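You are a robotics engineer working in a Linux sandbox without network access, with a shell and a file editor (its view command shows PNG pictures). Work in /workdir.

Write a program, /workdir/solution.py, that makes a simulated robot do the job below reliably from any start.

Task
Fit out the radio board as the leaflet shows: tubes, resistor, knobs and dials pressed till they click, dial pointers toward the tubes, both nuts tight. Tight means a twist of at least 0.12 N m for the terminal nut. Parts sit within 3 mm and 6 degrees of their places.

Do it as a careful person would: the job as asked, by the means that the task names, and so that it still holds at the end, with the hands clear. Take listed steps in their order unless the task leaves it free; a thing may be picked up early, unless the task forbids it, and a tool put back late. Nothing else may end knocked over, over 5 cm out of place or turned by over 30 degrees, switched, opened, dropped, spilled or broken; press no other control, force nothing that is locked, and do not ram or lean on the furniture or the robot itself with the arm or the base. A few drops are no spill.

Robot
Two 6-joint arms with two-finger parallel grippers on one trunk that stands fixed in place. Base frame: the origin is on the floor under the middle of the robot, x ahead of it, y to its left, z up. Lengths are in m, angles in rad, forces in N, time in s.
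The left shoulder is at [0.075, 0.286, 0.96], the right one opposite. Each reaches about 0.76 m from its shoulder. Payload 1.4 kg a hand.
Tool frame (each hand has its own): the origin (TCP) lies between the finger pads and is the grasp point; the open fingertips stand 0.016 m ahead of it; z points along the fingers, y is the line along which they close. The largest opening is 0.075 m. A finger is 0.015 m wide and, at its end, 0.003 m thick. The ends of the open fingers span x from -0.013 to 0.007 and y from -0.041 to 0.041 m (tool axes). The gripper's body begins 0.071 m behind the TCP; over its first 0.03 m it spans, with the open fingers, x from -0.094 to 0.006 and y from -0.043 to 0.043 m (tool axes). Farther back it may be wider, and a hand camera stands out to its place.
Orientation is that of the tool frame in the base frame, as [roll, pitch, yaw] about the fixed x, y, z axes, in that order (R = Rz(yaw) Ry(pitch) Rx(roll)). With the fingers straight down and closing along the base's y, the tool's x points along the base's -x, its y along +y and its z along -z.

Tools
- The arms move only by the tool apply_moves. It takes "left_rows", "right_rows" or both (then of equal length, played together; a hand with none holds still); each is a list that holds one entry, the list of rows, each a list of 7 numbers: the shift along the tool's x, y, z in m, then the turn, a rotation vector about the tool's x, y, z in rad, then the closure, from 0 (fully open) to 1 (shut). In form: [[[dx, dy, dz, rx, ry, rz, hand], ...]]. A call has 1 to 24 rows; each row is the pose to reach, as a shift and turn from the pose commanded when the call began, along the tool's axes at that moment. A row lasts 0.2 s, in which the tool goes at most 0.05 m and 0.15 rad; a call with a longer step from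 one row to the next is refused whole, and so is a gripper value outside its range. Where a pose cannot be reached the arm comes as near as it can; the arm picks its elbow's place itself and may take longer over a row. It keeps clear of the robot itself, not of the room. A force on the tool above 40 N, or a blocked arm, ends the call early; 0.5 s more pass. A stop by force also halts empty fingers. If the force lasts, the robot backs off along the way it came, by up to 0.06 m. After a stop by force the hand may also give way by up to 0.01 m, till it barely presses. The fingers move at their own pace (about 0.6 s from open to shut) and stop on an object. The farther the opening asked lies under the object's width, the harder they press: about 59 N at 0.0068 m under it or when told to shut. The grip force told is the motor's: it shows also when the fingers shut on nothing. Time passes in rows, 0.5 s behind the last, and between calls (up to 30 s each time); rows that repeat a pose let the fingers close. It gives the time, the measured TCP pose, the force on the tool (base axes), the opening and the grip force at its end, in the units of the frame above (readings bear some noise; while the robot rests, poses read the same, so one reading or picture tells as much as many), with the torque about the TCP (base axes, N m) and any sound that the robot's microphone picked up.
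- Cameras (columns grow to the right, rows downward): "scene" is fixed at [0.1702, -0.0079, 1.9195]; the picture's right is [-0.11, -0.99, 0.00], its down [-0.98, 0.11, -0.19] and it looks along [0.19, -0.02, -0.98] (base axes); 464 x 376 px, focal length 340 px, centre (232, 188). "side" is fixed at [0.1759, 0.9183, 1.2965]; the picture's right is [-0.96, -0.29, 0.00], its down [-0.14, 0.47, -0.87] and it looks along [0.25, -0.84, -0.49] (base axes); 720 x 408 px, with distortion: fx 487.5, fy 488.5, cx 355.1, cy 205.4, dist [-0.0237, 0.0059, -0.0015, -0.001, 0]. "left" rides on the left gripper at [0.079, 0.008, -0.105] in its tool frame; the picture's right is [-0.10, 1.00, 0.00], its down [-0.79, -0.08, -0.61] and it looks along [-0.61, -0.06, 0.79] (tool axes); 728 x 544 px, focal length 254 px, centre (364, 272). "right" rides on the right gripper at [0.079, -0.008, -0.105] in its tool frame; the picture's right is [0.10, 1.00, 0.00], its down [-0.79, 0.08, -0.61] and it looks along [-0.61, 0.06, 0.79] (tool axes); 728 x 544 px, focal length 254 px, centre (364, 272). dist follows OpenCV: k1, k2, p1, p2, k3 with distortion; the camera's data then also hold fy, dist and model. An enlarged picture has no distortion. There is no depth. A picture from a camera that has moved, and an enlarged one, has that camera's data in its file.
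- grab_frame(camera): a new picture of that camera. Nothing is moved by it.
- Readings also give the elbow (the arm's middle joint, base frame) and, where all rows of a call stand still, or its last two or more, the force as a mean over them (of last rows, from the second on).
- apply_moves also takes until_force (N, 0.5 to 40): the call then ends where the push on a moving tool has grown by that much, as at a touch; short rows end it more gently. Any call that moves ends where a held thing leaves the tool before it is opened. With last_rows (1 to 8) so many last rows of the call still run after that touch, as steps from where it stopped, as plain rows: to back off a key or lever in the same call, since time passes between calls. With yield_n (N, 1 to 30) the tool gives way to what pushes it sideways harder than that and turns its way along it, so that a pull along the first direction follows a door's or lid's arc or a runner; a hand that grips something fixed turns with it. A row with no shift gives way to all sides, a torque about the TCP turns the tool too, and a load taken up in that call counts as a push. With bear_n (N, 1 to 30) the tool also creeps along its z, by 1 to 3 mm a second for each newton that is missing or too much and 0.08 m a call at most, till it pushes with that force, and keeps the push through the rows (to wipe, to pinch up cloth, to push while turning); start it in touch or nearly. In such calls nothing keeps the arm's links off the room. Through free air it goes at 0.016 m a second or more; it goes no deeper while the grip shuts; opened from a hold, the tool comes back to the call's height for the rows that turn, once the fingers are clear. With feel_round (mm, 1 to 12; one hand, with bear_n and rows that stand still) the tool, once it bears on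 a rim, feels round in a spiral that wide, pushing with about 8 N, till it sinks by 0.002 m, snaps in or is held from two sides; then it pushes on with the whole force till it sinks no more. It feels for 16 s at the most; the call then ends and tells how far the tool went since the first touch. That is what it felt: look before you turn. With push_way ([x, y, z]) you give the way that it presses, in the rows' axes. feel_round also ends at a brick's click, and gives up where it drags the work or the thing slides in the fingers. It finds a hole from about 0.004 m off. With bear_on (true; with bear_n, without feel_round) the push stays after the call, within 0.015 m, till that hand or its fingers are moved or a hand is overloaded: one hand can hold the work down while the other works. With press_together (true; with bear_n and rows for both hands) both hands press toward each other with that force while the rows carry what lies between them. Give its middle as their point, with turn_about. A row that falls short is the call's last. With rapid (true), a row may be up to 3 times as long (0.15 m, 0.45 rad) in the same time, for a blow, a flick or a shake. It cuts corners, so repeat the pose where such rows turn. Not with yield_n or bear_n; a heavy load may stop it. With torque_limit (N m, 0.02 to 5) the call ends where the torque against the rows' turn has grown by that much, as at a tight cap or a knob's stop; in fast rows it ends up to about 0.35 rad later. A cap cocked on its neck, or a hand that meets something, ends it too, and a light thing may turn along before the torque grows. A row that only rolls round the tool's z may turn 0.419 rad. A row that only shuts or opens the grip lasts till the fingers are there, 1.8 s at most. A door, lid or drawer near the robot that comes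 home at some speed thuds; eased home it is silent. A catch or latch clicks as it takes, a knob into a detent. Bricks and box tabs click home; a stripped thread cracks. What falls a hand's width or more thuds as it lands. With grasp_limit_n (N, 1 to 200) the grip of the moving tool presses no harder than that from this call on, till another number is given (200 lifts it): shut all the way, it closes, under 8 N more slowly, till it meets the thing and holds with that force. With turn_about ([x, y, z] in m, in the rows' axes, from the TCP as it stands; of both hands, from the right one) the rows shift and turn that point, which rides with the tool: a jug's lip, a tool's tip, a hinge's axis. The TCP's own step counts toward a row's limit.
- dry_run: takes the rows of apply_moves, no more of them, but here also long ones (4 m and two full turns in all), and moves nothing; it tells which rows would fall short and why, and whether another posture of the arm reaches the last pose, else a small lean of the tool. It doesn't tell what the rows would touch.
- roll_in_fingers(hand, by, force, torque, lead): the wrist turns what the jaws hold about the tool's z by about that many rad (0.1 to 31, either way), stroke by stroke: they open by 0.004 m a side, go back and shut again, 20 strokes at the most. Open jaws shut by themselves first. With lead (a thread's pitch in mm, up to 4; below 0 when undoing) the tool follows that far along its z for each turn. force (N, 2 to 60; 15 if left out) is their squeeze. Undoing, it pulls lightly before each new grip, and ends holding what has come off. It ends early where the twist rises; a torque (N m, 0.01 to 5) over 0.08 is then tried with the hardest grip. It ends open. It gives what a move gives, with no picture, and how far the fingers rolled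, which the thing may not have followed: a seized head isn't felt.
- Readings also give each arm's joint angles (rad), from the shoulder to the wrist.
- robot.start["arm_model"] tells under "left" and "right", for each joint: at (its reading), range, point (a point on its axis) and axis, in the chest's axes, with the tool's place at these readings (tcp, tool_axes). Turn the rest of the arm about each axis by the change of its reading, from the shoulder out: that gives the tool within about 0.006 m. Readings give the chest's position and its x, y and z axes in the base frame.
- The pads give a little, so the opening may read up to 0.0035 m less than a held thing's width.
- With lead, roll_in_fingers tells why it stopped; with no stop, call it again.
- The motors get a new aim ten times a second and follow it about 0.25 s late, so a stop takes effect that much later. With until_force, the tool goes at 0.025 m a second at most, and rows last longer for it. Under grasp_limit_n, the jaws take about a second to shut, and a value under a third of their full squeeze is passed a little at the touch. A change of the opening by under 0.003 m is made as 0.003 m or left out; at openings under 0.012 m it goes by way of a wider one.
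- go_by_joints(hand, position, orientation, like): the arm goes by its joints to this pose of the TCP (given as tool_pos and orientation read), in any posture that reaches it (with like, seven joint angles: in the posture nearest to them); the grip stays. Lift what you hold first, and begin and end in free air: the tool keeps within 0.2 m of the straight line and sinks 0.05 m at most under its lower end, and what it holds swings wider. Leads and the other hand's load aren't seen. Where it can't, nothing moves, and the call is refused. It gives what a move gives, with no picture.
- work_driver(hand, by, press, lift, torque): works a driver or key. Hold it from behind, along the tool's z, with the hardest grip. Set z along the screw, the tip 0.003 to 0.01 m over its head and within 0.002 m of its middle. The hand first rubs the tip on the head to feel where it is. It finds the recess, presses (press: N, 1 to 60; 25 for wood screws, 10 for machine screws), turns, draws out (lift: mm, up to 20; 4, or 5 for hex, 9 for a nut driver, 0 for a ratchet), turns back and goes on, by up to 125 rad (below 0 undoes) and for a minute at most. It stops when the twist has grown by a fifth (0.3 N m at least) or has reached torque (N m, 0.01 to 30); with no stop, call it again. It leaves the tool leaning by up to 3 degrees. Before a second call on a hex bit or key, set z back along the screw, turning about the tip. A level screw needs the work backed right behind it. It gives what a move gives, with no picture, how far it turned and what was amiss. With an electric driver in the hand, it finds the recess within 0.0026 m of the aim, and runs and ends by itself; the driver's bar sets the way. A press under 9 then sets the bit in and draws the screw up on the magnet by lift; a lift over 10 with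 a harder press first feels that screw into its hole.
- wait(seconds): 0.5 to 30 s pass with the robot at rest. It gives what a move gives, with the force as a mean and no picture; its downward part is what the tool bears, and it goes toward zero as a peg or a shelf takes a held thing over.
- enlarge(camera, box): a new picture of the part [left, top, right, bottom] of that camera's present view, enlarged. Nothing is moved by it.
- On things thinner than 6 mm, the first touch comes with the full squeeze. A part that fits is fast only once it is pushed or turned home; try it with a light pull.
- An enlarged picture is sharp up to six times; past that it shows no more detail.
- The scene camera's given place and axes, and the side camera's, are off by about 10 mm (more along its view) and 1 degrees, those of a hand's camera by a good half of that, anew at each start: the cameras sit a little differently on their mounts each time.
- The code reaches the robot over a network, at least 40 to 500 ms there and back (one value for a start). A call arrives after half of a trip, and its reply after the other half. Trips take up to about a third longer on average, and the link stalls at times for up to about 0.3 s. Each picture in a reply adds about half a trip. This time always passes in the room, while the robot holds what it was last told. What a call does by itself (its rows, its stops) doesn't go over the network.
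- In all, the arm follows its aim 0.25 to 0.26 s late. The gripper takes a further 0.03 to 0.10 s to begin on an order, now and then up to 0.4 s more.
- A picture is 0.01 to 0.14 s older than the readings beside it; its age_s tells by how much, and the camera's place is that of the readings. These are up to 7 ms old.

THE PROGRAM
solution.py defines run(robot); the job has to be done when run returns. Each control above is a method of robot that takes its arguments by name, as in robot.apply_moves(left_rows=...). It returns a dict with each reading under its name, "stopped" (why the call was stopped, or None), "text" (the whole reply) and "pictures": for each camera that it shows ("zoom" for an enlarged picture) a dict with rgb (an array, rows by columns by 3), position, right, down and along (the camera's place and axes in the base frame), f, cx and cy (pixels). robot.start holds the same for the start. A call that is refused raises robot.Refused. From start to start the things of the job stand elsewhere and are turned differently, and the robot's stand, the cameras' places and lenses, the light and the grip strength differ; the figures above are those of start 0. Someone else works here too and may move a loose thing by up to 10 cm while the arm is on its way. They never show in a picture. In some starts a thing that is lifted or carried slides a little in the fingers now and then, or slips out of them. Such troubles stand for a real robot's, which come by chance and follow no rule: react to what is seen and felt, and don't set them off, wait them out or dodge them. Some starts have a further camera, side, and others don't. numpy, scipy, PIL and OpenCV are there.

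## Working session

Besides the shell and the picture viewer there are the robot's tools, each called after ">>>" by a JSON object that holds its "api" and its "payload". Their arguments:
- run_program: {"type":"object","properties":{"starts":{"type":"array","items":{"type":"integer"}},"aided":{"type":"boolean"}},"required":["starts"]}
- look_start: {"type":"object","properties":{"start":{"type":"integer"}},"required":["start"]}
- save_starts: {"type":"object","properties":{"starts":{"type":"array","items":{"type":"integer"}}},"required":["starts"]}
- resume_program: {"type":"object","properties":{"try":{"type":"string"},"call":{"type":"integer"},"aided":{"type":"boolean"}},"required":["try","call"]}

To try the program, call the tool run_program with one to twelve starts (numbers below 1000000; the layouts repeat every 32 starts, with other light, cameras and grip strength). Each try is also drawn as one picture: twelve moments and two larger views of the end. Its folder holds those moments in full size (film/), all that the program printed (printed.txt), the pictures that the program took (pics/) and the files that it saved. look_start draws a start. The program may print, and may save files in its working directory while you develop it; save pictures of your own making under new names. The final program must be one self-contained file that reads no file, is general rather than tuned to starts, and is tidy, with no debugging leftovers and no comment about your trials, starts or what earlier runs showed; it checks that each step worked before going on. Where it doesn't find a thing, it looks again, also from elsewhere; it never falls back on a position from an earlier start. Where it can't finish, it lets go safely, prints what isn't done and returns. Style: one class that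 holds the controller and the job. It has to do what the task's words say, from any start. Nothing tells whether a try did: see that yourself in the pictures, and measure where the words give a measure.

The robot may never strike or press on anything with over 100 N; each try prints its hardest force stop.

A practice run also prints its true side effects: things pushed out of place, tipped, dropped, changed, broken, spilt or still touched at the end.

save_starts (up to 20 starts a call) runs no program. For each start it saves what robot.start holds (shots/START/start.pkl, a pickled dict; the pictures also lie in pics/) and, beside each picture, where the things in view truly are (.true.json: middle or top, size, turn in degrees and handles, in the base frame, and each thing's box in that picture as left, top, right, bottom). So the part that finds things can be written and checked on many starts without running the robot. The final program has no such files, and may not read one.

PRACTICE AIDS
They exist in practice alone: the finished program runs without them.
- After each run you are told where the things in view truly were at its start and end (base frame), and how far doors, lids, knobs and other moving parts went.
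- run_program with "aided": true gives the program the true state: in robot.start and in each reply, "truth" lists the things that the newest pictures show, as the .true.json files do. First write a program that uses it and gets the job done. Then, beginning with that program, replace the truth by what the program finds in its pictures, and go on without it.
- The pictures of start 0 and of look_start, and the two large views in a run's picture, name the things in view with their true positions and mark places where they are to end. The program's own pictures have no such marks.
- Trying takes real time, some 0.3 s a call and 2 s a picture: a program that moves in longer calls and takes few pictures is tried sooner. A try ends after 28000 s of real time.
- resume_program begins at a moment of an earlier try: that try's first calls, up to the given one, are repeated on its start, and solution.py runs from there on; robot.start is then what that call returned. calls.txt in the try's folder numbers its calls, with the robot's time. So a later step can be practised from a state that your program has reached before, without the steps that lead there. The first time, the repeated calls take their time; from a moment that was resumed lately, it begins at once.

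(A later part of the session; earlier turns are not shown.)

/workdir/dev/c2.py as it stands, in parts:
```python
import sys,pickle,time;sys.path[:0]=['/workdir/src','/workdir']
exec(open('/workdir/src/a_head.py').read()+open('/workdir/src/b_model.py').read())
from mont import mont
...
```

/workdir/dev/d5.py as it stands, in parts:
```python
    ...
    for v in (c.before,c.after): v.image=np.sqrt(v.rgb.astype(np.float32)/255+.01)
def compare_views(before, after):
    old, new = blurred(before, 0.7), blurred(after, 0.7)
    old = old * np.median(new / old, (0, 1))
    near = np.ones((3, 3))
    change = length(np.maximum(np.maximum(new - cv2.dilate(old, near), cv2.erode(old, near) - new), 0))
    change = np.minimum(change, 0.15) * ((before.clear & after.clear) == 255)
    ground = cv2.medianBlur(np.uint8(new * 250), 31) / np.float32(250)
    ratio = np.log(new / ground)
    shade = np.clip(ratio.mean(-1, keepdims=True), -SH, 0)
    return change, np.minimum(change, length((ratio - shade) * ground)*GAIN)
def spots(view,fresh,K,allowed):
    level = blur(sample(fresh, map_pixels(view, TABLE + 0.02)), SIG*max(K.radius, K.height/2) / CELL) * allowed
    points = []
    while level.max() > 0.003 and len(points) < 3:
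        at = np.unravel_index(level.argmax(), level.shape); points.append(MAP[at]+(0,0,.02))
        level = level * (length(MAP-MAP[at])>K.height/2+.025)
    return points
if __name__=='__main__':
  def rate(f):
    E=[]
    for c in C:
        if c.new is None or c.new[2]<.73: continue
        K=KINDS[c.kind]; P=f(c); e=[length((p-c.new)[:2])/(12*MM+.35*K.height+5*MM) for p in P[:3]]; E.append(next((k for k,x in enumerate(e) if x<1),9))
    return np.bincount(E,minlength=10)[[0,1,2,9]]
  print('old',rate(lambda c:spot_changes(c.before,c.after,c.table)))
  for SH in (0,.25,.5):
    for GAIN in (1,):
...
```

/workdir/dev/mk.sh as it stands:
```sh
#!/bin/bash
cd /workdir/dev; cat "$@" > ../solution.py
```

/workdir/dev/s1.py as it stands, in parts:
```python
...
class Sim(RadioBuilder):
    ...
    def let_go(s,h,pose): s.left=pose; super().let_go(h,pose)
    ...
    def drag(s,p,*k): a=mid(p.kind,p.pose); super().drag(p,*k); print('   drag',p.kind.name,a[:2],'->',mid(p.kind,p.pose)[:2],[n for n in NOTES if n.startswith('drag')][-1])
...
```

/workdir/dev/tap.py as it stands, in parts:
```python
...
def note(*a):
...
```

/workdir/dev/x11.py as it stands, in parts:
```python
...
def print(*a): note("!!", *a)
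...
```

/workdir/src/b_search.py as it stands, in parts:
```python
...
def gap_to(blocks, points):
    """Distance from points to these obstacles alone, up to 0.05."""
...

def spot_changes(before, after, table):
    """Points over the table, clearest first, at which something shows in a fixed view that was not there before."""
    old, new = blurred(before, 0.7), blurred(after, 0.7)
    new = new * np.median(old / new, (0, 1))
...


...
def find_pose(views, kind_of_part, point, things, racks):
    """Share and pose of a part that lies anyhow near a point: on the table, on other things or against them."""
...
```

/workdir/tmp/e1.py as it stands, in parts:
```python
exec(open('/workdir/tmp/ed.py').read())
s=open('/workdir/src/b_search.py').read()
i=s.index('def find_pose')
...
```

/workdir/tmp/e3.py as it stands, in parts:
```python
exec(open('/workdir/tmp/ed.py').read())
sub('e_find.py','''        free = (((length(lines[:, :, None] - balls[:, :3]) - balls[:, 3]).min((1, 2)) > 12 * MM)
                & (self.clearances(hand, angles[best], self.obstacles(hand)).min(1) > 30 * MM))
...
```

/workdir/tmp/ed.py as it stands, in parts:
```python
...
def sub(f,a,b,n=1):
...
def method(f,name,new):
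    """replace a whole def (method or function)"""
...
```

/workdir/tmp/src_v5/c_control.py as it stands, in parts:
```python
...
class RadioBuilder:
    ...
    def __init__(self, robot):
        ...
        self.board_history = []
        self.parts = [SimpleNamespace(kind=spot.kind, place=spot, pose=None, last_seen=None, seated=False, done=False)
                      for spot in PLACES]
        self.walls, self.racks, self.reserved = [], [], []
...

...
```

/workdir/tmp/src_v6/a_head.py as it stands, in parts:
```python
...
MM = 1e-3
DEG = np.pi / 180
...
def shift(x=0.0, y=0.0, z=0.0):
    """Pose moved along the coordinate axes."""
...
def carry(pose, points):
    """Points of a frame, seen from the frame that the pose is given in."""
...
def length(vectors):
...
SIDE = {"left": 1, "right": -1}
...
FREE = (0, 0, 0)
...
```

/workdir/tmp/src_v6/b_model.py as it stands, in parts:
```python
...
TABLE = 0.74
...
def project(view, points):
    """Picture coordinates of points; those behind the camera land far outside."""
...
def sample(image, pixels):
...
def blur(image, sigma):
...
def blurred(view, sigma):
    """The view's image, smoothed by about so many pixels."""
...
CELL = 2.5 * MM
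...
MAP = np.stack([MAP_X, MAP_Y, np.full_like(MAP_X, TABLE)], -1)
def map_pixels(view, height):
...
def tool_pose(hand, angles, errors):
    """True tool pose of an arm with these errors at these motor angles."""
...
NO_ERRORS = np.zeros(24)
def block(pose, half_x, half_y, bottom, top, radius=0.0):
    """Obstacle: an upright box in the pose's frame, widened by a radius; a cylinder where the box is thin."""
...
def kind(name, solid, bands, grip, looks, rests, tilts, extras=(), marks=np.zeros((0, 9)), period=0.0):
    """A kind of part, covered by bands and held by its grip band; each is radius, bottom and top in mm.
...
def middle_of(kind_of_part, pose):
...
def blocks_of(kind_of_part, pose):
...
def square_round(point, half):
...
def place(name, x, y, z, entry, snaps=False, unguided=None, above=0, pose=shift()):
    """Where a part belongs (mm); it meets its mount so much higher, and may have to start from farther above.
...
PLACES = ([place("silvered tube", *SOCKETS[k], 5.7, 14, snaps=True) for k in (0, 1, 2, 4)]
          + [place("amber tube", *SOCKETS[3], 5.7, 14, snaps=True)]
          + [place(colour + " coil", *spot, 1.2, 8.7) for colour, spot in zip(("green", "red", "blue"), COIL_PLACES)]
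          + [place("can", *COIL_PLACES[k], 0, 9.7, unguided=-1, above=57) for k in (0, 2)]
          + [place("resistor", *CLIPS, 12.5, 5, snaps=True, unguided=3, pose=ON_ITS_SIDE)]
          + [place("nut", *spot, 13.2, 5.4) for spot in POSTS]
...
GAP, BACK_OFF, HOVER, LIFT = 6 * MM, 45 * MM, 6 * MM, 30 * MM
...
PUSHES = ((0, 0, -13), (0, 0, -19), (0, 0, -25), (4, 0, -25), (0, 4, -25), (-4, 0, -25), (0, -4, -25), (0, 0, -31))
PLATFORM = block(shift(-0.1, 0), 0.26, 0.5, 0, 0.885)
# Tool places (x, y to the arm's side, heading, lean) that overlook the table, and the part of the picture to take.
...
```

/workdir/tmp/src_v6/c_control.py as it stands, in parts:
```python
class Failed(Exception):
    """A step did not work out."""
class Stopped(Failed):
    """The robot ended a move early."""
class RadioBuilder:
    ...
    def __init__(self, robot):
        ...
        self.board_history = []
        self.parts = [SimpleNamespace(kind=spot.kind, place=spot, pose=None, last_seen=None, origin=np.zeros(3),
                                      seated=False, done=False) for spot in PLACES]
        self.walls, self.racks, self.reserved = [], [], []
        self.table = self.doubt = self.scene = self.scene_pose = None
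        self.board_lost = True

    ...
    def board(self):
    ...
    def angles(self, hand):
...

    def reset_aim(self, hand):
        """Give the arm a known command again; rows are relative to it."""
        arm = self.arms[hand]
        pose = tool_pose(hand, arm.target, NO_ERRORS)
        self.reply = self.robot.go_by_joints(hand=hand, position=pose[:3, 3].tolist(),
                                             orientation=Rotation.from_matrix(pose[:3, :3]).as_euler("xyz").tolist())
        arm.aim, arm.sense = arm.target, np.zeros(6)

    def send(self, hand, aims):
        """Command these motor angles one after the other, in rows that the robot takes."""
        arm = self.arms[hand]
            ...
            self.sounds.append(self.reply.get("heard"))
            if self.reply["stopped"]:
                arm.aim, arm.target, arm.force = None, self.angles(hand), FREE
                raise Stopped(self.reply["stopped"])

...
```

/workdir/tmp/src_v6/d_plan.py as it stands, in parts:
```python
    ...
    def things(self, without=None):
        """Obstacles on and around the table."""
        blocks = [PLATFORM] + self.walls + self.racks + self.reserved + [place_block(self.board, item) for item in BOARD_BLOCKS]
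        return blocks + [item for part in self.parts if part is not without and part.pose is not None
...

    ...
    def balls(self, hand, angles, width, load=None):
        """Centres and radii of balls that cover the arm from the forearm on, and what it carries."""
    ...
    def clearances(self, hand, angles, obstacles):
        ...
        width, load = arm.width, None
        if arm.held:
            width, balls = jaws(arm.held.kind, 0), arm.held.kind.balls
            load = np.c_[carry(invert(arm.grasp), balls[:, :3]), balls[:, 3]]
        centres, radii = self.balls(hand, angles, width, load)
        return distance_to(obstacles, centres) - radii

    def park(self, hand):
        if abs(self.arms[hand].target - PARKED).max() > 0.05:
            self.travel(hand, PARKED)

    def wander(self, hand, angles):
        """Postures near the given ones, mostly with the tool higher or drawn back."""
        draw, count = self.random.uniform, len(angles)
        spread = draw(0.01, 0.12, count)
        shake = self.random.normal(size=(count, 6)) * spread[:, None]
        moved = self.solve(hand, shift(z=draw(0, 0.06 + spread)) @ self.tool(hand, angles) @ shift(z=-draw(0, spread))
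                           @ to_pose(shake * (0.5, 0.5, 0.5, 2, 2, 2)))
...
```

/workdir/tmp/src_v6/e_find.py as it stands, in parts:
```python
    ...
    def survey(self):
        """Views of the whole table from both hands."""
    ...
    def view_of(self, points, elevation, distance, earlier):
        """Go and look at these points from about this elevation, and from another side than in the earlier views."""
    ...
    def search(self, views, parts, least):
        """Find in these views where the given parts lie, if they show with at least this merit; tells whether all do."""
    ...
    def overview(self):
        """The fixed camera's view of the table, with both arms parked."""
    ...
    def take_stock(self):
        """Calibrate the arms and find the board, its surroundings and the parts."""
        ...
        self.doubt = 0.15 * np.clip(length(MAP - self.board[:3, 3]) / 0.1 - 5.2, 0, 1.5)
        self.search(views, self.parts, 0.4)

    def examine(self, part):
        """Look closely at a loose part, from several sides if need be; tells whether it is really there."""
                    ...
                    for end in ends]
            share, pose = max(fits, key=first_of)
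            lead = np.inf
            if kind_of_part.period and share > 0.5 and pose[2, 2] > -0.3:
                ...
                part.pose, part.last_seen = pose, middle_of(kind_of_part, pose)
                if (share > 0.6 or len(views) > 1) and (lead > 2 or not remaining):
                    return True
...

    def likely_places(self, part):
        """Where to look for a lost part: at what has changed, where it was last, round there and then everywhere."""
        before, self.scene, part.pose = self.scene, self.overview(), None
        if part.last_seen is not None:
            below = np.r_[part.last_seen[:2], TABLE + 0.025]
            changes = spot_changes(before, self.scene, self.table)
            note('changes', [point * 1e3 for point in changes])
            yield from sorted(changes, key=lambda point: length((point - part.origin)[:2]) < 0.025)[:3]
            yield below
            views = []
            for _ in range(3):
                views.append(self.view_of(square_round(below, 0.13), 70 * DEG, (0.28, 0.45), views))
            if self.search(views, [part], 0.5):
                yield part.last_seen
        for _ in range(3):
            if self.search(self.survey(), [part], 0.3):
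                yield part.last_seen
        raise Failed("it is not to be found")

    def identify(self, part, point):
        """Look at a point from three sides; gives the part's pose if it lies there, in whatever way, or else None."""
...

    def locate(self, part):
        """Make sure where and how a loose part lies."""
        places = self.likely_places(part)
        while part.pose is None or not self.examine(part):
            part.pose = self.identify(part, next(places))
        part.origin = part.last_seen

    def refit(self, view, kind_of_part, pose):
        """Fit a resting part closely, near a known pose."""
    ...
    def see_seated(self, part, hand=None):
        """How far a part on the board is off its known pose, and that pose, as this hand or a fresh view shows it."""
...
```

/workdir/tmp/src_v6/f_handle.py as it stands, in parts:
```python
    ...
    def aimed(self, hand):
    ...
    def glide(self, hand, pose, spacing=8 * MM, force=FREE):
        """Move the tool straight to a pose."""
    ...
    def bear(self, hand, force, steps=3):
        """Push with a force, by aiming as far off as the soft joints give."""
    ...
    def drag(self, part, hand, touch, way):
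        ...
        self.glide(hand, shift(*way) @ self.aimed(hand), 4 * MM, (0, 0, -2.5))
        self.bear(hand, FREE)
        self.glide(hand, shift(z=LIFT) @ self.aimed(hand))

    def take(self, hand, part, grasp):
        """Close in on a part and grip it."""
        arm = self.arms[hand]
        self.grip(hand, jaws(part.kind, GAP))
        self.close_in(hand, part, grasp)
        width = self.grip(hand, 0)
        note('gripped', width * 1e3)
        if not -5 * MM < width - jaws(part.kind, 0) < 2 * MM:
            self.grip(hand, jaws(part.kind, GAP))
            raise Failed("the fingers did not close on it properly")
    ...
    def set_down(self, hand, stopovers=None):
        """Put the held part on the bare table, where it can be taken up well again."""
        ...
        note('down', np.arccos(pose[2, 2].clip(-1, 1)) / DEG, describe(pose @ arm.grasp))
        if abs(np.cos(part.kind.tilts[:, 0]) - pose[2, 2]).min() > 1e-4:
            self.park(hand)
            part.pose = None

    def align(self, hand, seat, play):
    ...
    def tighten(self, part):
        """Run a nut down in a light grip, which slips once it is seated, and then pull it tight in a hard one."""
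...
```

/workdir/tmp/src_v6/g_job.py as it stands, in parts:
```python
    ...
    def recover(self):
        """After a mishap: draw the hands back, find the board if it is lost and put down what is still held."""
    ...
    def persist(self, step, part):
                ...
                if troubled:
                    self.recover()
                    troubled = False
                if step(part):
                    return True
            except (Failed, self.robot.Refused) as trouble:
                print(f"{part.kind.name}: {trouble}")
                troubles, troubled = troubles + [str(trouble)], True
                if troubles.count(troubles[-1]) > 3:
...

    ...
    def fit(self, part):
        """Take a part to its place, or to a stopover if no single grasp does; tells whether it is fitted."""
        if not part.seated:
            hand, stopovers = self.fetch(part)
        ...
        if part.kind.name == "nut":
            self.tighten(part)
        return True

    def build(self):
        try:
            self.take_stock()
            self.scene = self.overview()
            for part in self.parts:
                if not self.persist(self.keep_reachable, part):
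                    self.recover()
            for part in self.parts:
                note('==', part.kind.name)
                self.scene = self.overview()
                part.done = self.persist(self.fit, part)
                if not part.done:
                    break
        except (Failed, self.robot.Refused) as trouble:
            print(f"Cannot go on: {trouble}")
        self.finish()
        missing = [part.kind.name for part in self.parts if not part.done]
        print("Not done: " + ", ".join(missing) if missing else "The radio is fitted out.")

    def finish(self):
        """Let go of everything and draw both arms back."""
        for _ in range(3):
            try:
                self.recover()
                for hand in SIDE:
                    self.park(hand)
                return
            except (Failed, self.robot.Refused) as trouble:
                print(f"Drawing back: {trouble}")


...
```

```bash
cd /workdir && cat > tmp/e2.py <<'E'
exec(open('/workdir/tmp/ed.py').read())
sub('b_model.py','''PLATFORM = block(shift(-0.1, 0), 0.26, 0.5, 0, 0.885)''','''TRUNK = [block(shift(-0.1, 0), 0.26, 0.5, 0, 0.885)] + [block(shift(0.06, y), 0, 0, 0, 1.03, 0.056) for y in (-0.3, 0.3)]''')
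sub('d_plan.py','''[PLATFORM] + self.walls''','''TRUNK + self.walls''')
method('b_search.py','spot_changes','''
def compare_views(before, after):
    """Images of how much has changed in a fixed view, and of how much of that stands out from the ground now."""
    old, new, near = blurred(before, 0.7), blurred(after, 0.7), np.ones((3, 3))
    old = old * np.median(new / old, (0, 1))
    change = length(np.maximum(np.maximum(new - cv2.dilate(old, near), cv2.erode(old, near) - new), 0))
    change = np.minimum(change, 0.15) * np.where(after.clear == 255, np.float32(1), 0.3)
    return change, np.minimum(change, length(new - cv2.medianBlur(np.uint8(new * 250), 31) / np.float32(250)))


def change_on(view, change, part):
    """Mean change over a part's outline."""
    spokes = 0.7 * np.vstack([np.eye(3), -np.eye(3)])
    points = part.kind.balls[:, None, :3] + part.kind.balls[:, None, 3:] * spokes
    return sample(change, project(view, carry(part.pose, points))).mean()


def spot_arrivals(arrivals, kind_of_part):
    """Up to three points, clearest first, at which a map shows something new of about a part's size."""
    size = max(kind_of_part.radius, kind_of_part.height / 2)
    level, points = blur(arrivals, 0.3 * size / CELL), []
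    while level.max() > 0.004 and len(points) < 3:
        points.append(MAP[np.unravel_index(level.argmax(), level.shape)])
        level = level * (length(MAP - points[-1]) > size + 0.025)
    return points
''')
method('c_control.py','reset_aim','''
    def reset_aim(self, hand):
        """Give the arm a known command again; rows are relative to it. Failing that, it is where it stands."""
        arm = self.arms[hand]
        pose = tool_pose(hand, arm.target, NO_ERRORS)
        with suppress(self.robot.Refused):
            self.reply = self.robot.go_by_joints(hand=hand, position=pose[:3, 3].tolist(),
                                                 orientation=Rotation.from_matrix(pose[:3, :3]).as_euler("xyz").tolist())
        arm.aim, arm.sense = arm.target, np.zeros(6)
''')
sub('c_control.py','''            if self.reply["stopped"]:
                arm.aim, arm.target, arm.force = None, self.angles(hand), FREE
                raise Stopped(self.reply["stopped"])''','''            if self.reply["stopped"] or "out of reach" in self.reply["text"]:
                arm.aim, arm.target, arm.force = None, self.angles(hand), FREE
                raise Stopped(self.reply["stopped"] or "the arm falls short")''')
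sub('c_control.py','''pose=None, last_seen=None, origin=np.zeros(3),
                                      seated=False, done=False) for spot in PLACES]''','''pose=None, last_seen=None, seated=False, done=False)
                      for spot in PLACES]''')
sub('c_control.py','self.scene = self.scene_pose = None','self.scene = self.scene_pose = self.arrivals = None')
sub('e_find.py','''        self.search(views, self.parts, 0.4)
''','''        self.search(views, self.parts, 0.4)
        self.scene = self.overview()
''')
sub('e_find.py','''            share, pose = max(fits, key=first_of)
            lead = np.inf''','''            share, pose = fits[-1] if fits[-1][0] > fits[0][0] + 0.06 else fits[0]
            lead = np.inf''')
sub('e_find.py','if (share > 0.6 or len(views) > 1) and','if share > (0.56 if len(views) > 1 else 0.66) and')
method('e_find.py','likely_places','''
    def likely_places(self, part):
        """Where to look for a lost part: at what has turned up, where it was last, round there and then everywhere."""
        if part.last_seen is not None:
            known = [item for other in self.parts if other.pose is not None for item in blocks_of(other.kind, other.pose)]
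            unexplained = self.arrivals * (gap_to(known, MAP + (0, 0, 0.03)) > 0.01)
            note('arrivals', [point * 1e3 for point in spot_arrivals(unexplained, part.kind)])
            below = np.r_[part.last_seen[:2], TABLE]
            yield from spot_arrivals(unexplained, part.kind) + [below]
            views = []
            for _ in range(3):
                views.append(self.view_of(square_round(below, 0.13), 70 * DEG, (0.28, 0.45), views))
            if self.search(views, [part], 0.5):
                yield part.last_seen
        for _ in range(3):
            if self.search(self.survey(), [part], 0.3):
                yield part.last_seen
''')
method('e_find.py','identify','''
    def views_round(self, point, reach):
        """Views of a point from up to three sides, well above whatever may lie there."""
        views, self.reserved = [], [block(shift(*point[:2], TABLE), 0, 0, 0, 0.045, 0.16)]
        with suppress(Failed):
            for elevation in (60, 42, 42):
                views.append(self.view_of(square_round(np.r_[point[:2], TABLE + 0.025], reach), elevation * DEG, (0.18, 0.4), views))
        self.reserved = []
        return views

    def identify(self, part, point):
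        """Tells whether a part lies near a point, in whatever way. A doubtful pose has to show twice."""
        kind_of_part, part.pose, earlier = part.kind, None, None
        things = [item for item in self.things() if not any(item is rack for rack in self.racks)]
        self.doubt += 0.12 * (length((MAP - point)[..., :2]) < 0.03)
        for _ in range(3):
            views = self.views_round(point, 0.6 * kind_of_part.height + 0.035)
            share, pose = find_pose(views, kind_of_part, point, things, self.racks) if len(views) > 1 else (0, None)
            note('identify', point * 1e3, share, pose is not None and (middle_of(part.kind, pose) * 1e3, np.arccos(pose[2, 2].clip(-1, 1)) / DEG))
            if share < 0.42:
                break
            point = middle_of(kind_of_part, pose)
            alike = earlier is not None and abs(carry(pose, kind_of_part.balls[:, :3]) - earlier).max() < 6 * MM
            if share > 0.7 or (share > 0.52 and alike):
                part.pose, part.last_seen = pose, point
                return True
            earlier = carry(pose, kind_of_part.balls[:, :3])
        return False

    def find_again(self, part):
        """Search for a lost part until it is found."""
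        for point in self.likely_places(part):
            if part.pose is not None and self.examine(part):
                return
            if self.identify(part, point):
                if part.kind.period:
                    self.examine(part)
                return
        raise Failed("it is not to be found")

    def watch_table(self, lost=None):
        """Take a new overview, and search for the given lost part and for loose ones that have left their places."""
        before, self.scene = self.scene, self.overview()
        change, fresh = compare_views(before, self.scene)
        self.arrivals = sample(fresh, map_pixels(self.scene, TABLE + 0.02)) * self.table
        gone = [part for part in self.parts if part.pose is not None and not part.seated
                and change_on(self.scene, change, part) > 0.008 and not self.examine(part)]
        note('watch', [part.kind.name for part in gone])
        for part in gone:
            part.pose = None
        if lost:
            self.find_again(lost)
        for part in gone:
            with suppress(Failed):
                self.find_again(part)
''')
method('e_find.py','locate','''
    def locate(self, part):
        """Make sure where and how a loose part lies."""
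        if part.pose is None or not self.examine(part):
            part.pose = None
            self.watch_table(part)
''')
sub('f_handle.py','''        self.bear(hand, FREE)
        self.glide(hand, shift(z=LIFT) @ self.aimed(hand))

    def take(''','''        self.bear(hand, FREE)
        self.glide(hand, shift(z=LIFT) @ self.aimed(hand))
        self.leave(hand, part)

    def leave(self, hand, part):
        """A part that is left leaning or tipped settles in its own way, so its pose is no longer known."""
        part.last_seen = middle_of(part.kind, part.pose)
        if abs(np.arccos(np.clip(part.pose[2, 2], -1, 1)) - part.kind.tilts[:, 0]).min() > 2 * DEG:
            self.park(hand)
            part.pose = None

    def take(''')
sub('f_handle.py','''        if abs(np.cos(part.kind.tilts[:, 0]) - pose[2, 2]).min() > 1e-4:
            self.park(hand)
            part.pose = None
''','''        self.leave(hand, part)
''')
sub('g_job.py','''            if arm.held:
                self.set_down(hand)
''','''            if arm.held:
                self.set_down(hand)
        for hand in SIDE:
            self.park(hand)

    def inspect(self):
        """Look whether the coils and cans, which nothing holds down, are still in their places."""
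        standing = [part for part in self.parts if part.pose is not None and (part.kind.extras or part.kind.name == "can")]
        for part in standing:
            covered = any(other.kind.height > part.kind.height and length((other.pose - part.pose)[:2, 3]) < 0.03
                          for other in standing)
            errors = (self.see_seated(part)[0] for _ in range(2))
            if part.seated and not covered and all(error is None or length(error[:3, 3]) > 6 * MM for error in errors):
                print(f"{part.kind.name}: it has left its place")
                part.pose, part.seated, part.done = None, False, False
''')
sub('g_job.py','''                    self.recover()
                    troubled = False
''','''                    self.recover()
                    if not part.seated:
                        part.pose = None
                        self.watch_table(part)
                    troubled = False
                    self.inspect()
''')
sub('g_job.py','''        """Take a part to its place, or to a stopover if no single grasp does; tells whether it is fitted."""
        if not part.seated:''','''        """Take a part to its place, or to a stopover if no single grasp does; tells whether its turn is over."""
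        if part is not self.pending()[0]:
            return True
        if not part.seated:''')
sub('g_job.py','''            self.tighten(part)
        return True
''','''            self.tighten(part)
        part.done = True
        return True

    def pending(self):
        return [part for part in self.parts if not part.done]

    def review(self, _):
        """Check the table between two parts, and the board when all are fitted."""
        if self.pending():
            self.watch_table()
        else:
            self.inspect()
        return True
''')
method('g_job.py','build','''
    def build(self):
        try:
            self.take_stock()
            for part in self.parts:
                if not self.persist(self.keep_reachable, part):
                    self.recover()
            for _ in range(2 * len(self.parts)):
                with suppress(Failed):
                    self.review()
                note('==', [part.kind.name for part in self.pending()[:1]], 't', self.reply['time_s'])
                if not self.pending() or not self.persist(self.fit, self.pending()[0]):
                    break
        except (Failed, self.robot.Refused) as trouble:
            print(f"Cannot go on: {trouble}")
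        self.finish()
        missing = [part.kind.name for part in self.pending()]
        print("Not done: " + ", ".join(missing) if missing else "The radio is fitted out.")
''')
sub('g_job.py','def review(self, _):','def review(self):')
method('g_job.py','finish','''
    def finish(self):
        """Let go of everything and draw both arms back."""
        for _ in range(3):
            try:
                return self.recover()
            except (Failed, self.robot.Refused) as trouble:
                print(f"Drawing back: {trouble}")
''')
E
python tmp/e2.py && cat dev/s1.py
```

```text
exec(open('dev/p5.py').read())
class Sim(RadioBuilder):
    def angles(s,h): return s.arms[h].target if hasattr(s,'arms') and h in s.arms else PARKED
    def play(s,h,path,force=FREE):
        a=s.arms[h]; path=np.array(path); assert not np.isnan(path).any(); a.target=path[-1]
        s.reply=dict(s.reply); s.reply[h+'_width']=a.width; s.reply[h+'_gripper_force']=0; s.reply[h+'_wrist_force']=0
    def ease_in(s,h,pose,on): s.arms[h].target=s.line(h,pose,pose)[-1]; s.line(h,pose,on)
    def grip(s,h,w):
        s.arms[h].width=w; r=w or jaws(s.cur.kind,0); s.reply[h+'_width']=r; return r
    def look(s,h,points=None,box=None): return SimpleNamespace(hand=h,angles=s.arms[h].target,pose=s.camera(h))
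    def hide_hand(s,v): return v
    def locate(s,p):
        if p.pose is None:
            T=s.left; t=np.arccos(T[2,2].clip(-1,1)); t=max(x for x in p.kind.tilts[:,0] if x<t+1e-3); pl=shift(*mid(p.kind,T)[:2],TABLE)@turn(Z,np.arctan2(T[1,2],T[0,2]))
            p.pose=pl@laid(p.kind,t)@turn(Z,1.0)
        s.cur=p; v=s.view_of(corners_of(p.kind,p.pose,.02),(24 if p.kind.extras else 55)*DEG,(.16,.4),[]); r=v.pose[:3,3]-mid(p.kind,p.pose); note('view',v.hand,length(r),np.arcsin(unit(r)[2])/DEG)
    def refit(s,v,k,pose): return SimpleNamespace(pose=pose,share=1)
    def see_held(s,h,around=None): s.reply[h+'_width']=jaws(s.arms[h].held.kind,0)
    def measure(s,h,seat):
        T=invert(s.board)@s.tool(h)@invert(s.arms[h].grasp); return shift(z=-min((T-seat)[2,3],.02))@T if s.leaning else T
    leaning=False
    def let_go(s,h,pose): s.left=pose; super().let_go(h,pose)
    def see_pins(s,h):
        q=s.posture_to_show(h); s.travel(h,q); note('show',q)
    def bear(s,h,f,steps=3): s.leaning=f[2]<0
    def press(s,h): return True
    def see_seated(s,p,h=None): return shift(),p.pose
    def tighten(s,part):
        h,G=s.plan_strokes(part); part.pose=s.board@part.place.seat; s.grip(h,jaws(part.kind,.004)); s.travel(h,s.solve(h,shift(z=LIFT)@part.pose@G[len(G)//2])); part.pose=shift(z=-THREAD)@part.pose; s.arms[h].target=s.solve(h,shift(z=LIFT)@part.pose@G[-3]); len(G)<14 and print('   strokes',h,len(G),describe(part.pose@G[len(G)//2]))
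    def drag(s,p,*k): a=mid(p.kind,p.pose); super().drag(p,*k); print('   drag',p.kind.name,a[:2],'->',mid(p.kind,p.pose)[:2],[n for n in NOTES if n.startswith('drag')][-1])
    def set_down(s,h,st=None): p=s.arms[h].held; a=mid(p.kind,s.tool(h)@invert(s.arms[h].grasp)); super().set_down(h,st); print('   down',p.kind.name,h,a[:2],'->',mid(p.kind,s.left)[:2],[n for n in NOTES if n.startswith('down')][-1])
def sim(i):
    D=load(f'01[23]_start{i}'); b=Sim(Dummy()); b.board_lost=False; b.board_history=[D['board'][-1]]; b.reply={h+k:0 for h in SIDE for k in ('_width','_gripper_force')}
    for h in SIDE: b.arms[h].errors=D['arms'][h].errors; b.arms[h].target=PARKED
    b.walls,b.racks,b.table=pickle.load(open(f'tmp/furn{i}.pkl','rb'))
    for p,T in zip(b.parts,pickle.load(open(f'tmp/res{i}.pkl','rb'))):
        m=mid(p.kind,T); flip=shift(*m)@turn(Z,np.pi)@shift(*-m)@T
        if i==3 and is_upright(T) and 'tube' in p.kind.name: T=shift(.457,.335,TABLE+.005) if m[0]>.3 else shift(.197,.309,TABLE)@p.kind.rests[0]
        if i==4 and p.kind.name=='red coil': T=flip
        if i==8 and m[0]>.68 and 'silv' in p.kind.name: T=shift(.019,.011)@flip
        p.pose=T; p.last_seen=m
    return b
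if __name__=='__main__':
  for i in map(int,sys.argv[1:]):
    t0=time.time(); b=sim(i); NOTES.clear(); print('START',i,b.board_history[-1])
    if os.environ.get('FLIP'):
        for k,p in enumerate(b.parts):
            if p.kind.name in('can','nut','knob','dial') or k==6: p.pose=shift(*mid(p.kind,p.pose)[:2],TABLE)@turn(Z,k)@laid(p.kind,p.kind.tilts[2 if k%2==0 else 1,0])
    for p in b.parts: b.persist(b.keep_reachable,p)
    for k,p in enumerate(b.parts):
        note('==',k,p.kind.name); n=[0]
        def step(p):
            n[0]+=1
            return True if n[0]>5 else b.fit(p)
        b.persist(step,p)
        if not p.seated:
            print('   FAILED',k,p.kind.name,p.last_seen[:2],p.pose[:3,2] if p.pose is not None else None); p.pose=b.board@p.place.seat
            for a in b.arms.values(): a.held=None; a.target=PARKED
    open(f'tmp/notes{i}.txt','w').write('\n'.join(NOTES)); print('   time',round(time.time()-t0),flush=True)
```

```bash
cd /workdir && cat > tmp/e3.py <<'E'
exec(open('/workdir/tmp/ed.py').read())
sub('e_find.py','''self.arrivals * (gap_to(known, MAP + (0, 0, 0.03)) > 0.01)''','''self.arrivals * (np.min([gap_to(known, MAP + (0, 0, z)) for z in (0.01, 0.04)], 0) > 5 * MM)''')
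method('e_find.py','watch_table','''
    def watch_table(self, needed=None):
        """Take a new overview and search for all loose parts that have left their places; one may be needed now."""
        before, self.scene = self.scene, self.overview()
        change, fresh = compare_views(before, self.scene)
        self.arrivals = sample(fresh, map_pixels(self.scene, TABLE + 0.02)) * self.table
        loose = [part for part in self.parts if not part.seated and part.last_seen is not None and part is not needed]
        gone = [part for part in loose
                if part.pose is None or (change_on(self.scene, change, part) > 0.008 and not self.examine(part))]
        note('watch', [part.kind.name for part in gone])
        for part in gone:
            part.pose = None
        if needed and not self.find_again(needed):
            raise Failed("it is not to be found")
        for part in gone:
            if not self.find_again(part):
                part.last_seen = None
''')
method('e_find.py','find_again','''
    def find_again(self, part):
        """Search for a lost part; tells whether it was found."""
        for point in self.likely_places(part):
            if part.pose is not None and self.examine(part):
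                return True
            if self.identify(part, point):
                if part.kind.period:
                    self.examine(part)
                return True
        return False
''')
sub('g_job.py','''                    self.recover()
                    if not part.seated:
                        part.pose = None
                        self.watch_table(part)
                    troubled = False
                    self.inspect()
''','''                    self.recover()
                    self.inspect()
                    if not part.seated:
                        part.pose = None
                        self.watch_table(part)
                    troubled = False
''')
sub('g_job.py','''with suppress(Failed):
                    self.review()''','''with suppress(Failed, self.robot.Refused):
                    self.review()''')
s=open('dev/s1.py').read()
s=s.replace("    def refit(s,v","    def watch_table(s,p=None):\n        if p: p.pose=s.left if getattr(s,'keep',None) is None else s.keep\n    def inspect(s): s.keep=s.cur.pose\n    def overview(s): pass\n    def drag(s,p,*k): pass\n    def refit(s,v").replace("    def drag(s,p,*k): pass\n","")
s=s.replace("p.pose=b.board@p.place.seat\n","p.pose=b.board@p.place.seat; p.done=True\n").replace("    def let_go(s,h,pose): s.left=pose; super().let_go(h,pose)","    def leave(s,h,p): s.left=p.pose; super().leave(h,p)")
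open('dev/s1.py','w').write(s)
E
python tmp/e3.py; export OMP_NUM_THREADS=1; (timeout 280 python dev/s1.py 0 3 8 19 > tmp/s1a.txt 2>&1 &); timeout 280 python dev/s1.py 11 5 10 13 > tmp/s1b.txt 2>&1; sleep 5; cut -c1-170 tmp/s1a.txt tmp/s1b.txt
```

```text
START 0 [ 0.43 -0.05 -1.57]
   down silvered tube left [0.29 0.22] -> [0.59 0.43] down 86.00 lean 16 to 64 cam -8 tilt 14
   down silvered tube left [0.26 0.03] -> [0.31 0.2 ] down 86.00 lean 18 to 57 cam -14 tilt 10
   down dial right [ 0.41 -0.51] -> [ 0.47 -0.33] down 0.00 lean 41 to 50 cam 41 tilt -0
   time 29
START 3 [ 0.39  0.02 -1.56]
   down silvered tube left [0.3  0.47] -> [0.54 0.46] down 86.00 lean 16 to 94 cam -14 tilt 7
   drag silvered tube [0.2  0.31] -> [0.2  0.29] drag 8.20 left lean 29 to 79 cam 29 tilt -0 [7.3 -23.9 0.0]
   drag silvered tube [0.2  0.29] -> [0.22 0.34] drag 6.59 left lean 31 to -86 cam 31 tilt 0 [17.9 50.7 0.0]
   drag silvered tube [0.22 0.34] -> [0.23 0.26] drag 6.44 left lean 29 to 81 cam 29 tilt 0 [4.9 -72.8 0.0]
   down amber tube left [0.56 0.17] -> [0.31 0.47] down 86.00 lean 5 to 138 cam -5 tilt 0
   drag resistor [ 0.57 -0.4 ] -> [ 0.55 -0.3 ] drag 3.22 right lean 36 to -76 cam 36 tilt -0 [-19.7 95.7 0.0]
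   time 32
START 8 [ 0.5   0.05 -1.56]
   down silvered tube left [0.67 0.23] -> [ 0.35 -0.13] down 86.00 lean 30 to -56 cam 28 tilt 8
   drag silvered tube [0.78 0.45] -> [0.69 0.41] drag 12.23 left lean 68 to 27 cam 0 tilt -68 [-88.4 -41.2 0.0]
   down silvered tube left [0.69 0.41] -> [ 0.37 -0.22] down 86.00 lean 41 to -81 cam 41 tilt 1
   down amber tube left [0.32 0.21] -> [0.35 0.16] down 86.00 lean 1 to -18 cam 0 tilt -1
   down dial right [ 0.66 -0.07] -> [ 0.47 -0.18] down 0.00 lean 48 to 15 cam 48 tilt 0
   time 32
START 19 [ 0.49 -0.02 -1.61]
   down silvered tube left [0.58 0.47] -> [0.38 0.25] down 86.00 lean 22 to -77 cam 20 tilt -8
   down silvered tube left [0.47 0.49] -> [0.35 0.37] down 86.00 lean 2 to 15 cam 1 tilt 2
   down amber tube left [0.7 0.3] -> [0.35 0.3 ] down 86.00 lean 42 to -46 cam 42 tilt -6
   drag nut [ 0.78 -0.4 ] -> [ 0.68 -0.37] drag 10.82 right lean 54 to -23 cam 0 tilt 54 [-92.7 29.6 0.0]
   down dial right [ 0.42 -0.48] -> [0.35 0.04] down 0.00 lean 43 to 87 cam 43 tilt -0
   time 34
START 11 [ 0.36 -0.03  1.57]
   drag resistor [ 0.21 -0.19] -> [ 0.27 -0.27] drag 5.94 right lean 50 to 156 cam 0 tilt -50 [55.7 -79.2 0.0]
   down resistor right [ 0.27 -0.27] -> [ 0.45 -0.26] down 90.00 lean 7 to 138 cam -7 tilt -1
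   down amber tube left [0.66 0.3 ] -> [0.27 0.36] down 86.00 lean 46 to 86 cam 44 tilt 12
   down red coil right [0.18 0.08] -> [ 0.32 -0.33] down 90.00 lean 10 to -102 cam -9 tilt -5
   down red coil right [0.11 0.14] -> [ 0.32 -0.34] down 90.00 lean 8 to -66 cam -1 tilt -8
   time 31
START 5 [ 0.31 -0.05  1.7 ]
   down silvered tube left [0.33 0.38] -> [0.3  0.43] down 86.00 lean 8 to -82 cam -7 tilt 2
   down silvered tube left [0.64 0.34] -> [0.46 0.03] down 86.00 lean 39 to -95 cam 39 tilt -3
   down amber tube left [0.56 0.06] -> [0.56 0.38] down 0.00 lean 61 to -21 cam 61 tilt 0
   down resistor right [ 0.32 -0.31] -> [0.48 0.01] down 90.00 lean 10 to 98 cam -7 tilt 7
   time 30
START 10 [ 0.48 -0.04 -1.63]
   down silvered tube left [0.34 0.23] -> [0.34 0.26] down 86.00 lean 1 to 91 cam 1 tilt 0
   drag amber tube [0.76 0.39] -> [0.68 0.33] drag 9.73 left lean 58 to 7 cam 0 tilt -58 [-78.7 -58.3 0.0]
   down amber tube left [0.68 0.33] -> [0.4  0.27] down 86.00 lean 41 to 41 cam 41 tilt 3
   time 27
START 13 [ 0.54  0.03 -1.54]
   down silvered tube left [0.7  0.15] -> [ 0.4  -0.15] down 86.00 lean 43 to -59 cam 40 tilt 14
   drag silvered tube [0.79 0.39] -> [0.72 0.32] drag 12.42 left lean 66 to 18 cam -0 tilt -66 [-64.0 -71.6 0.0]
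   down silvered tube left [0.72 0.32] -> [0.4  0.11] down 86.00 lean 39 to -113 cam 38 tilt -7
   down silvered tube left [0.48 0.52] -> [0.39 0.42] down 86.00 lean 15 to -31 cam 12 tilt 9
   down amber tube left [0.5  0.27] -> [0.43 0.48] down 86.00 lean 4 to 137 cam 3 tilt 1
   drag resistor [ 0.58 -0.36] -> [ 0.49 -0.32] drag 1.45 right lean 39 to -43 cam 39 tilt 0 [-88.8 44.4 0.0]
   drag nut [ 0.76 -0.4 ] -> [ 0.72 -0.38] drag 13.14 right lean 54 to -30 cam 0 tilt 54 [-43.5 19.0 0.0]
   down nut right [ 0.72 -0.38] -> [ 0.4  -0.13] down 0.00 lean 46 to -25 cam 46 tilt -0
   down knob right [ 0.48 -0.4 ] -> [ 0.46 -0.22] down 0.00 lean 23 to 18 cam 23 tilt 0
   down dial right [ 0.4  -0.35] -> [0.39 0.09] down 0.00 lean 17 to 15 cam 17 tilt 0
   drag nut [ 0.43 -0.46] -> [ 0.37 -0.41] drag 6.00 right lean 61 to -47 cam 0 tilt -61 [-65.9 48.2 0.0]
   time 50
```

```bash
cd /workdir && ls && ls dev src && cat mk.sh && cat dev/tap.py && cat dev/full.py
```

```text
__pycache__
dev
mk.sh
mont.py
pics
runs
shots
solution.py
src
start0
tmp
truth.py
dev:
b1.py
b2.py
b3.py
b4.py
b5.py
b6.py
b7.py
c1.py
c2.py
d1.py
d2.py
d3.py
d4.py
d5.py
e1.py
e2.py
e3.py
e4.py
e5.py
env0.py
exp.py
f1.py
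full.py
kin.py
lg.py
lib.py
lib2.py
mk.sh
nts.py
p1.py
p10.py
p11.py
p12.py
p13.py
p2.py
p3.py
p4.py
p5.py
p6.py
p7.py
p8.py
p9.py
refine.py
s1.py
sv.py
tap.py
tr.py
trk.py
vw.py
x1.py
x10.py
x11.py
x2.py
x3.py
x4.py
x5.py
x6.py
x7.py
x8.py
x9.py

src:
a_head.py
b_model.py
b_search.py
c_control.py
d_plan.py
e_find.py
f_handle.py
g_job.py
#!/bin/bash
# mk.sh NAME [checkpoint.pkl]
cd /workdir; cat src/[a-y]_*.py dev/tap.py > solution.py
python - "$2" >> solution.py <<'P'
import sys,base64,zlib
print('CHECKPOINT =',repr(base64.b64encode(zlib.compress(open(sys.argv[1],'rb').read())).decode() if sys.argv[1] else ''))
P
cat "dev/$1.py" >> solution.py; python -m py_compile solution.py


import pickle, time, os, sys, base64, zlib, traceback
np.set_printoptions(precision=2, suppress=True, linewidth=200)
def S(T): return to_step(T) / np.repeat([MM, DEG], 3)
class Tap:
    def __init__(s, robot):
        s._r = robot; s.start = robot.start; s.Refused = robot.Refused; s.n = 0; s.log = []; s.truth = robot.start.get('truth'); s.views = []; s.tag = ''
    def __getattr__(s, name):
        def call(**kw):
            s.n += 1
            r = getattr(s._r, name)(**kw)
            s.log.append(dict(n=s.n, name=name, kw=kw, tag=s.tag, reply={k: v for k, v in r.items() if k != 'pictures'},
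                              pics={k: {a: b for a, b in p.items() if a != 'rgb'} for k, p in (r.get('pictures') or {}).items()}))
            if r.get('truth'): s.truth = r['truth']
            return r
        return call
def harness(robot):
    tap = Tap(robot); b = RadioBuilder.__new__(RadioBuilder)
    if CHECKPOINT:
        st = pickle.loads(zlib.decompress(base64.b64decode(CHECKPOINT)))
        tap.n = st.pop('n'); tap.start = dict(tap.start, pictures=st.pop('lens'))
        for p in tap.start['pictures'].values(): p['rgb'] = np.zeros(p.pop('shape'), np.uint8)
        b.__init__(tap); b.__dict__.update(st)
        for p, pl in zip(b.parts, PLACES): p.kind, p.place = pl.kind, pl
    else: b.__init__(tap)
    look = b.look
    def logged(hand, *a, **kw):
        v = look(hand, *a, **kw)
        tap.views.append(dict(n=tap.n, tag=tap.tag, hand=hand, angles=v.angles, pose=v.pose, errors=b.arms[hand].errors, width=b.reply[hand + '_width'], target=b.arms[hand].target, grasp=b.arms[hand].grasp)); return v
    b.look = logged
    return tap, b
def state(tap, b):
    st = {k: v for k, v in b.__dict__.items() if k != 'robot' and not callable(v)}
    st['reply'] = {k: v for k, v in st['reply'].items() if k not in ('pictures', 'truth', 'arm_model')}
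    st['n'] = tap.n; st['lens'] = {k: dict({a: c for a, c in p.items() if a != 'rgb'}, shape=p['rgb'].shape) for k, p in tap.start['pictures'].items()}
    for p in b.parts: p.kind = p.place = None
    data = pickle.dumps(st)
    for p, pl in zip(b.parts, PLACES): p.kind, p.place = pl.kind, pl
    return data
def checkpoint(tap, b, name=''):
    open(f'ck_{tap.n}.pkl', 'wb').write(state(tap, b))
    if name: print('checkpoint', name, tap.n)
def finish(tap, b):
    pickle.dump(dict(log=tap.log, views=tap.views, arms={h: SimpleNamespace(errors=a.errors) for h, a in b.arms.items()}, board=b.board_history, sightings=b.sightings), open('log.pkl', 'wb'))
def describe(T):
    z = T[:3, 2]; return 'lean %.0f to %.0f cam %.0f tilt %.0f' % (np.arccos(-z[2]) / DEG, np.arctan2(z[1], z[0]) / DEG, np.arcsin(-T[2, 0]) / DEG, np.arcsin(T[2, 1]) / DEG)
def fmt(x):
    if isinstance(x, (float, np.floating)): return '%.2f' % x
    if isinstance(x, np.ndarray): return '[' + ' '.join('%.1f' % v for v in x.ravel()) + ']'
    if isinstance(x, dict): return ' '.join(k[0] + ':' + fmt(v) for k, v in x.items())
    if isinstance(x, (list, tuple)): return '(' + ' '.join(fmt(v) for v in x) + ')'
    return str(x)
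NOTES = []; TAP = [None]
def note(*a):
    t = TAP[0]; NOTES.append((f'{t.n} ' if t else '') + ' '.join(fmt(x) for x in a))
import builtins
def print(*a): note('!!', *a)
def run(robot):
    tap, b = harness(robot); TAP[0] = tap; bugs = [0]; t0 = time.process_time()
    def guard(f):
        def g(part):
            try: return f(part)
            except (Failed, robot.Refused): raise
            except Exception as e:
                note('BUG', traceback.format_exc()); bugs[0] += 1; raise Failed('bug ' + repr(e))
        return g
    def flush(): open('notes.txt', 'w').write('\n'.join(NOTES) + '\n')
    try:
        if not CHECKPOINT:
            b.take_stock(); checkpoint(tap, b)
            for part in b.parts: b.persist(guard(b.keep_reachable), part)
        for k, part in enumerate(b.parts):
            if part.done: continue
            if all(a.held is None for a in b.arms.values()): checkpoint(tap, b)
            note('==', k, part.kind.name, 't', b.reply['time_s'], 'cpu', time.process_time() - t0); tries = [0]
            def step(p):
                tries[0] += 1
                return tries[0] > 7 or guard(b.fit)(p)
            part.done = b.persist(step, part) and tries[0] <= 7
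            if not part.done: b.finish()
            flush()
            if bugs[0] > 6 or sum(not p.done for p in b.parts[:k + 1]) > 3: break
        b.finish()
    except Exception: note('BUG', traceback.format_exc())
    flush(); finish(tap, b)
    builtins.print('not done', [k for k, p in enumerate(b.parts) if not p.done], 'troubles', sum('!!' in n for n in NOTES), 'bugs', sum('BUG' in n for n in NOTES))
```

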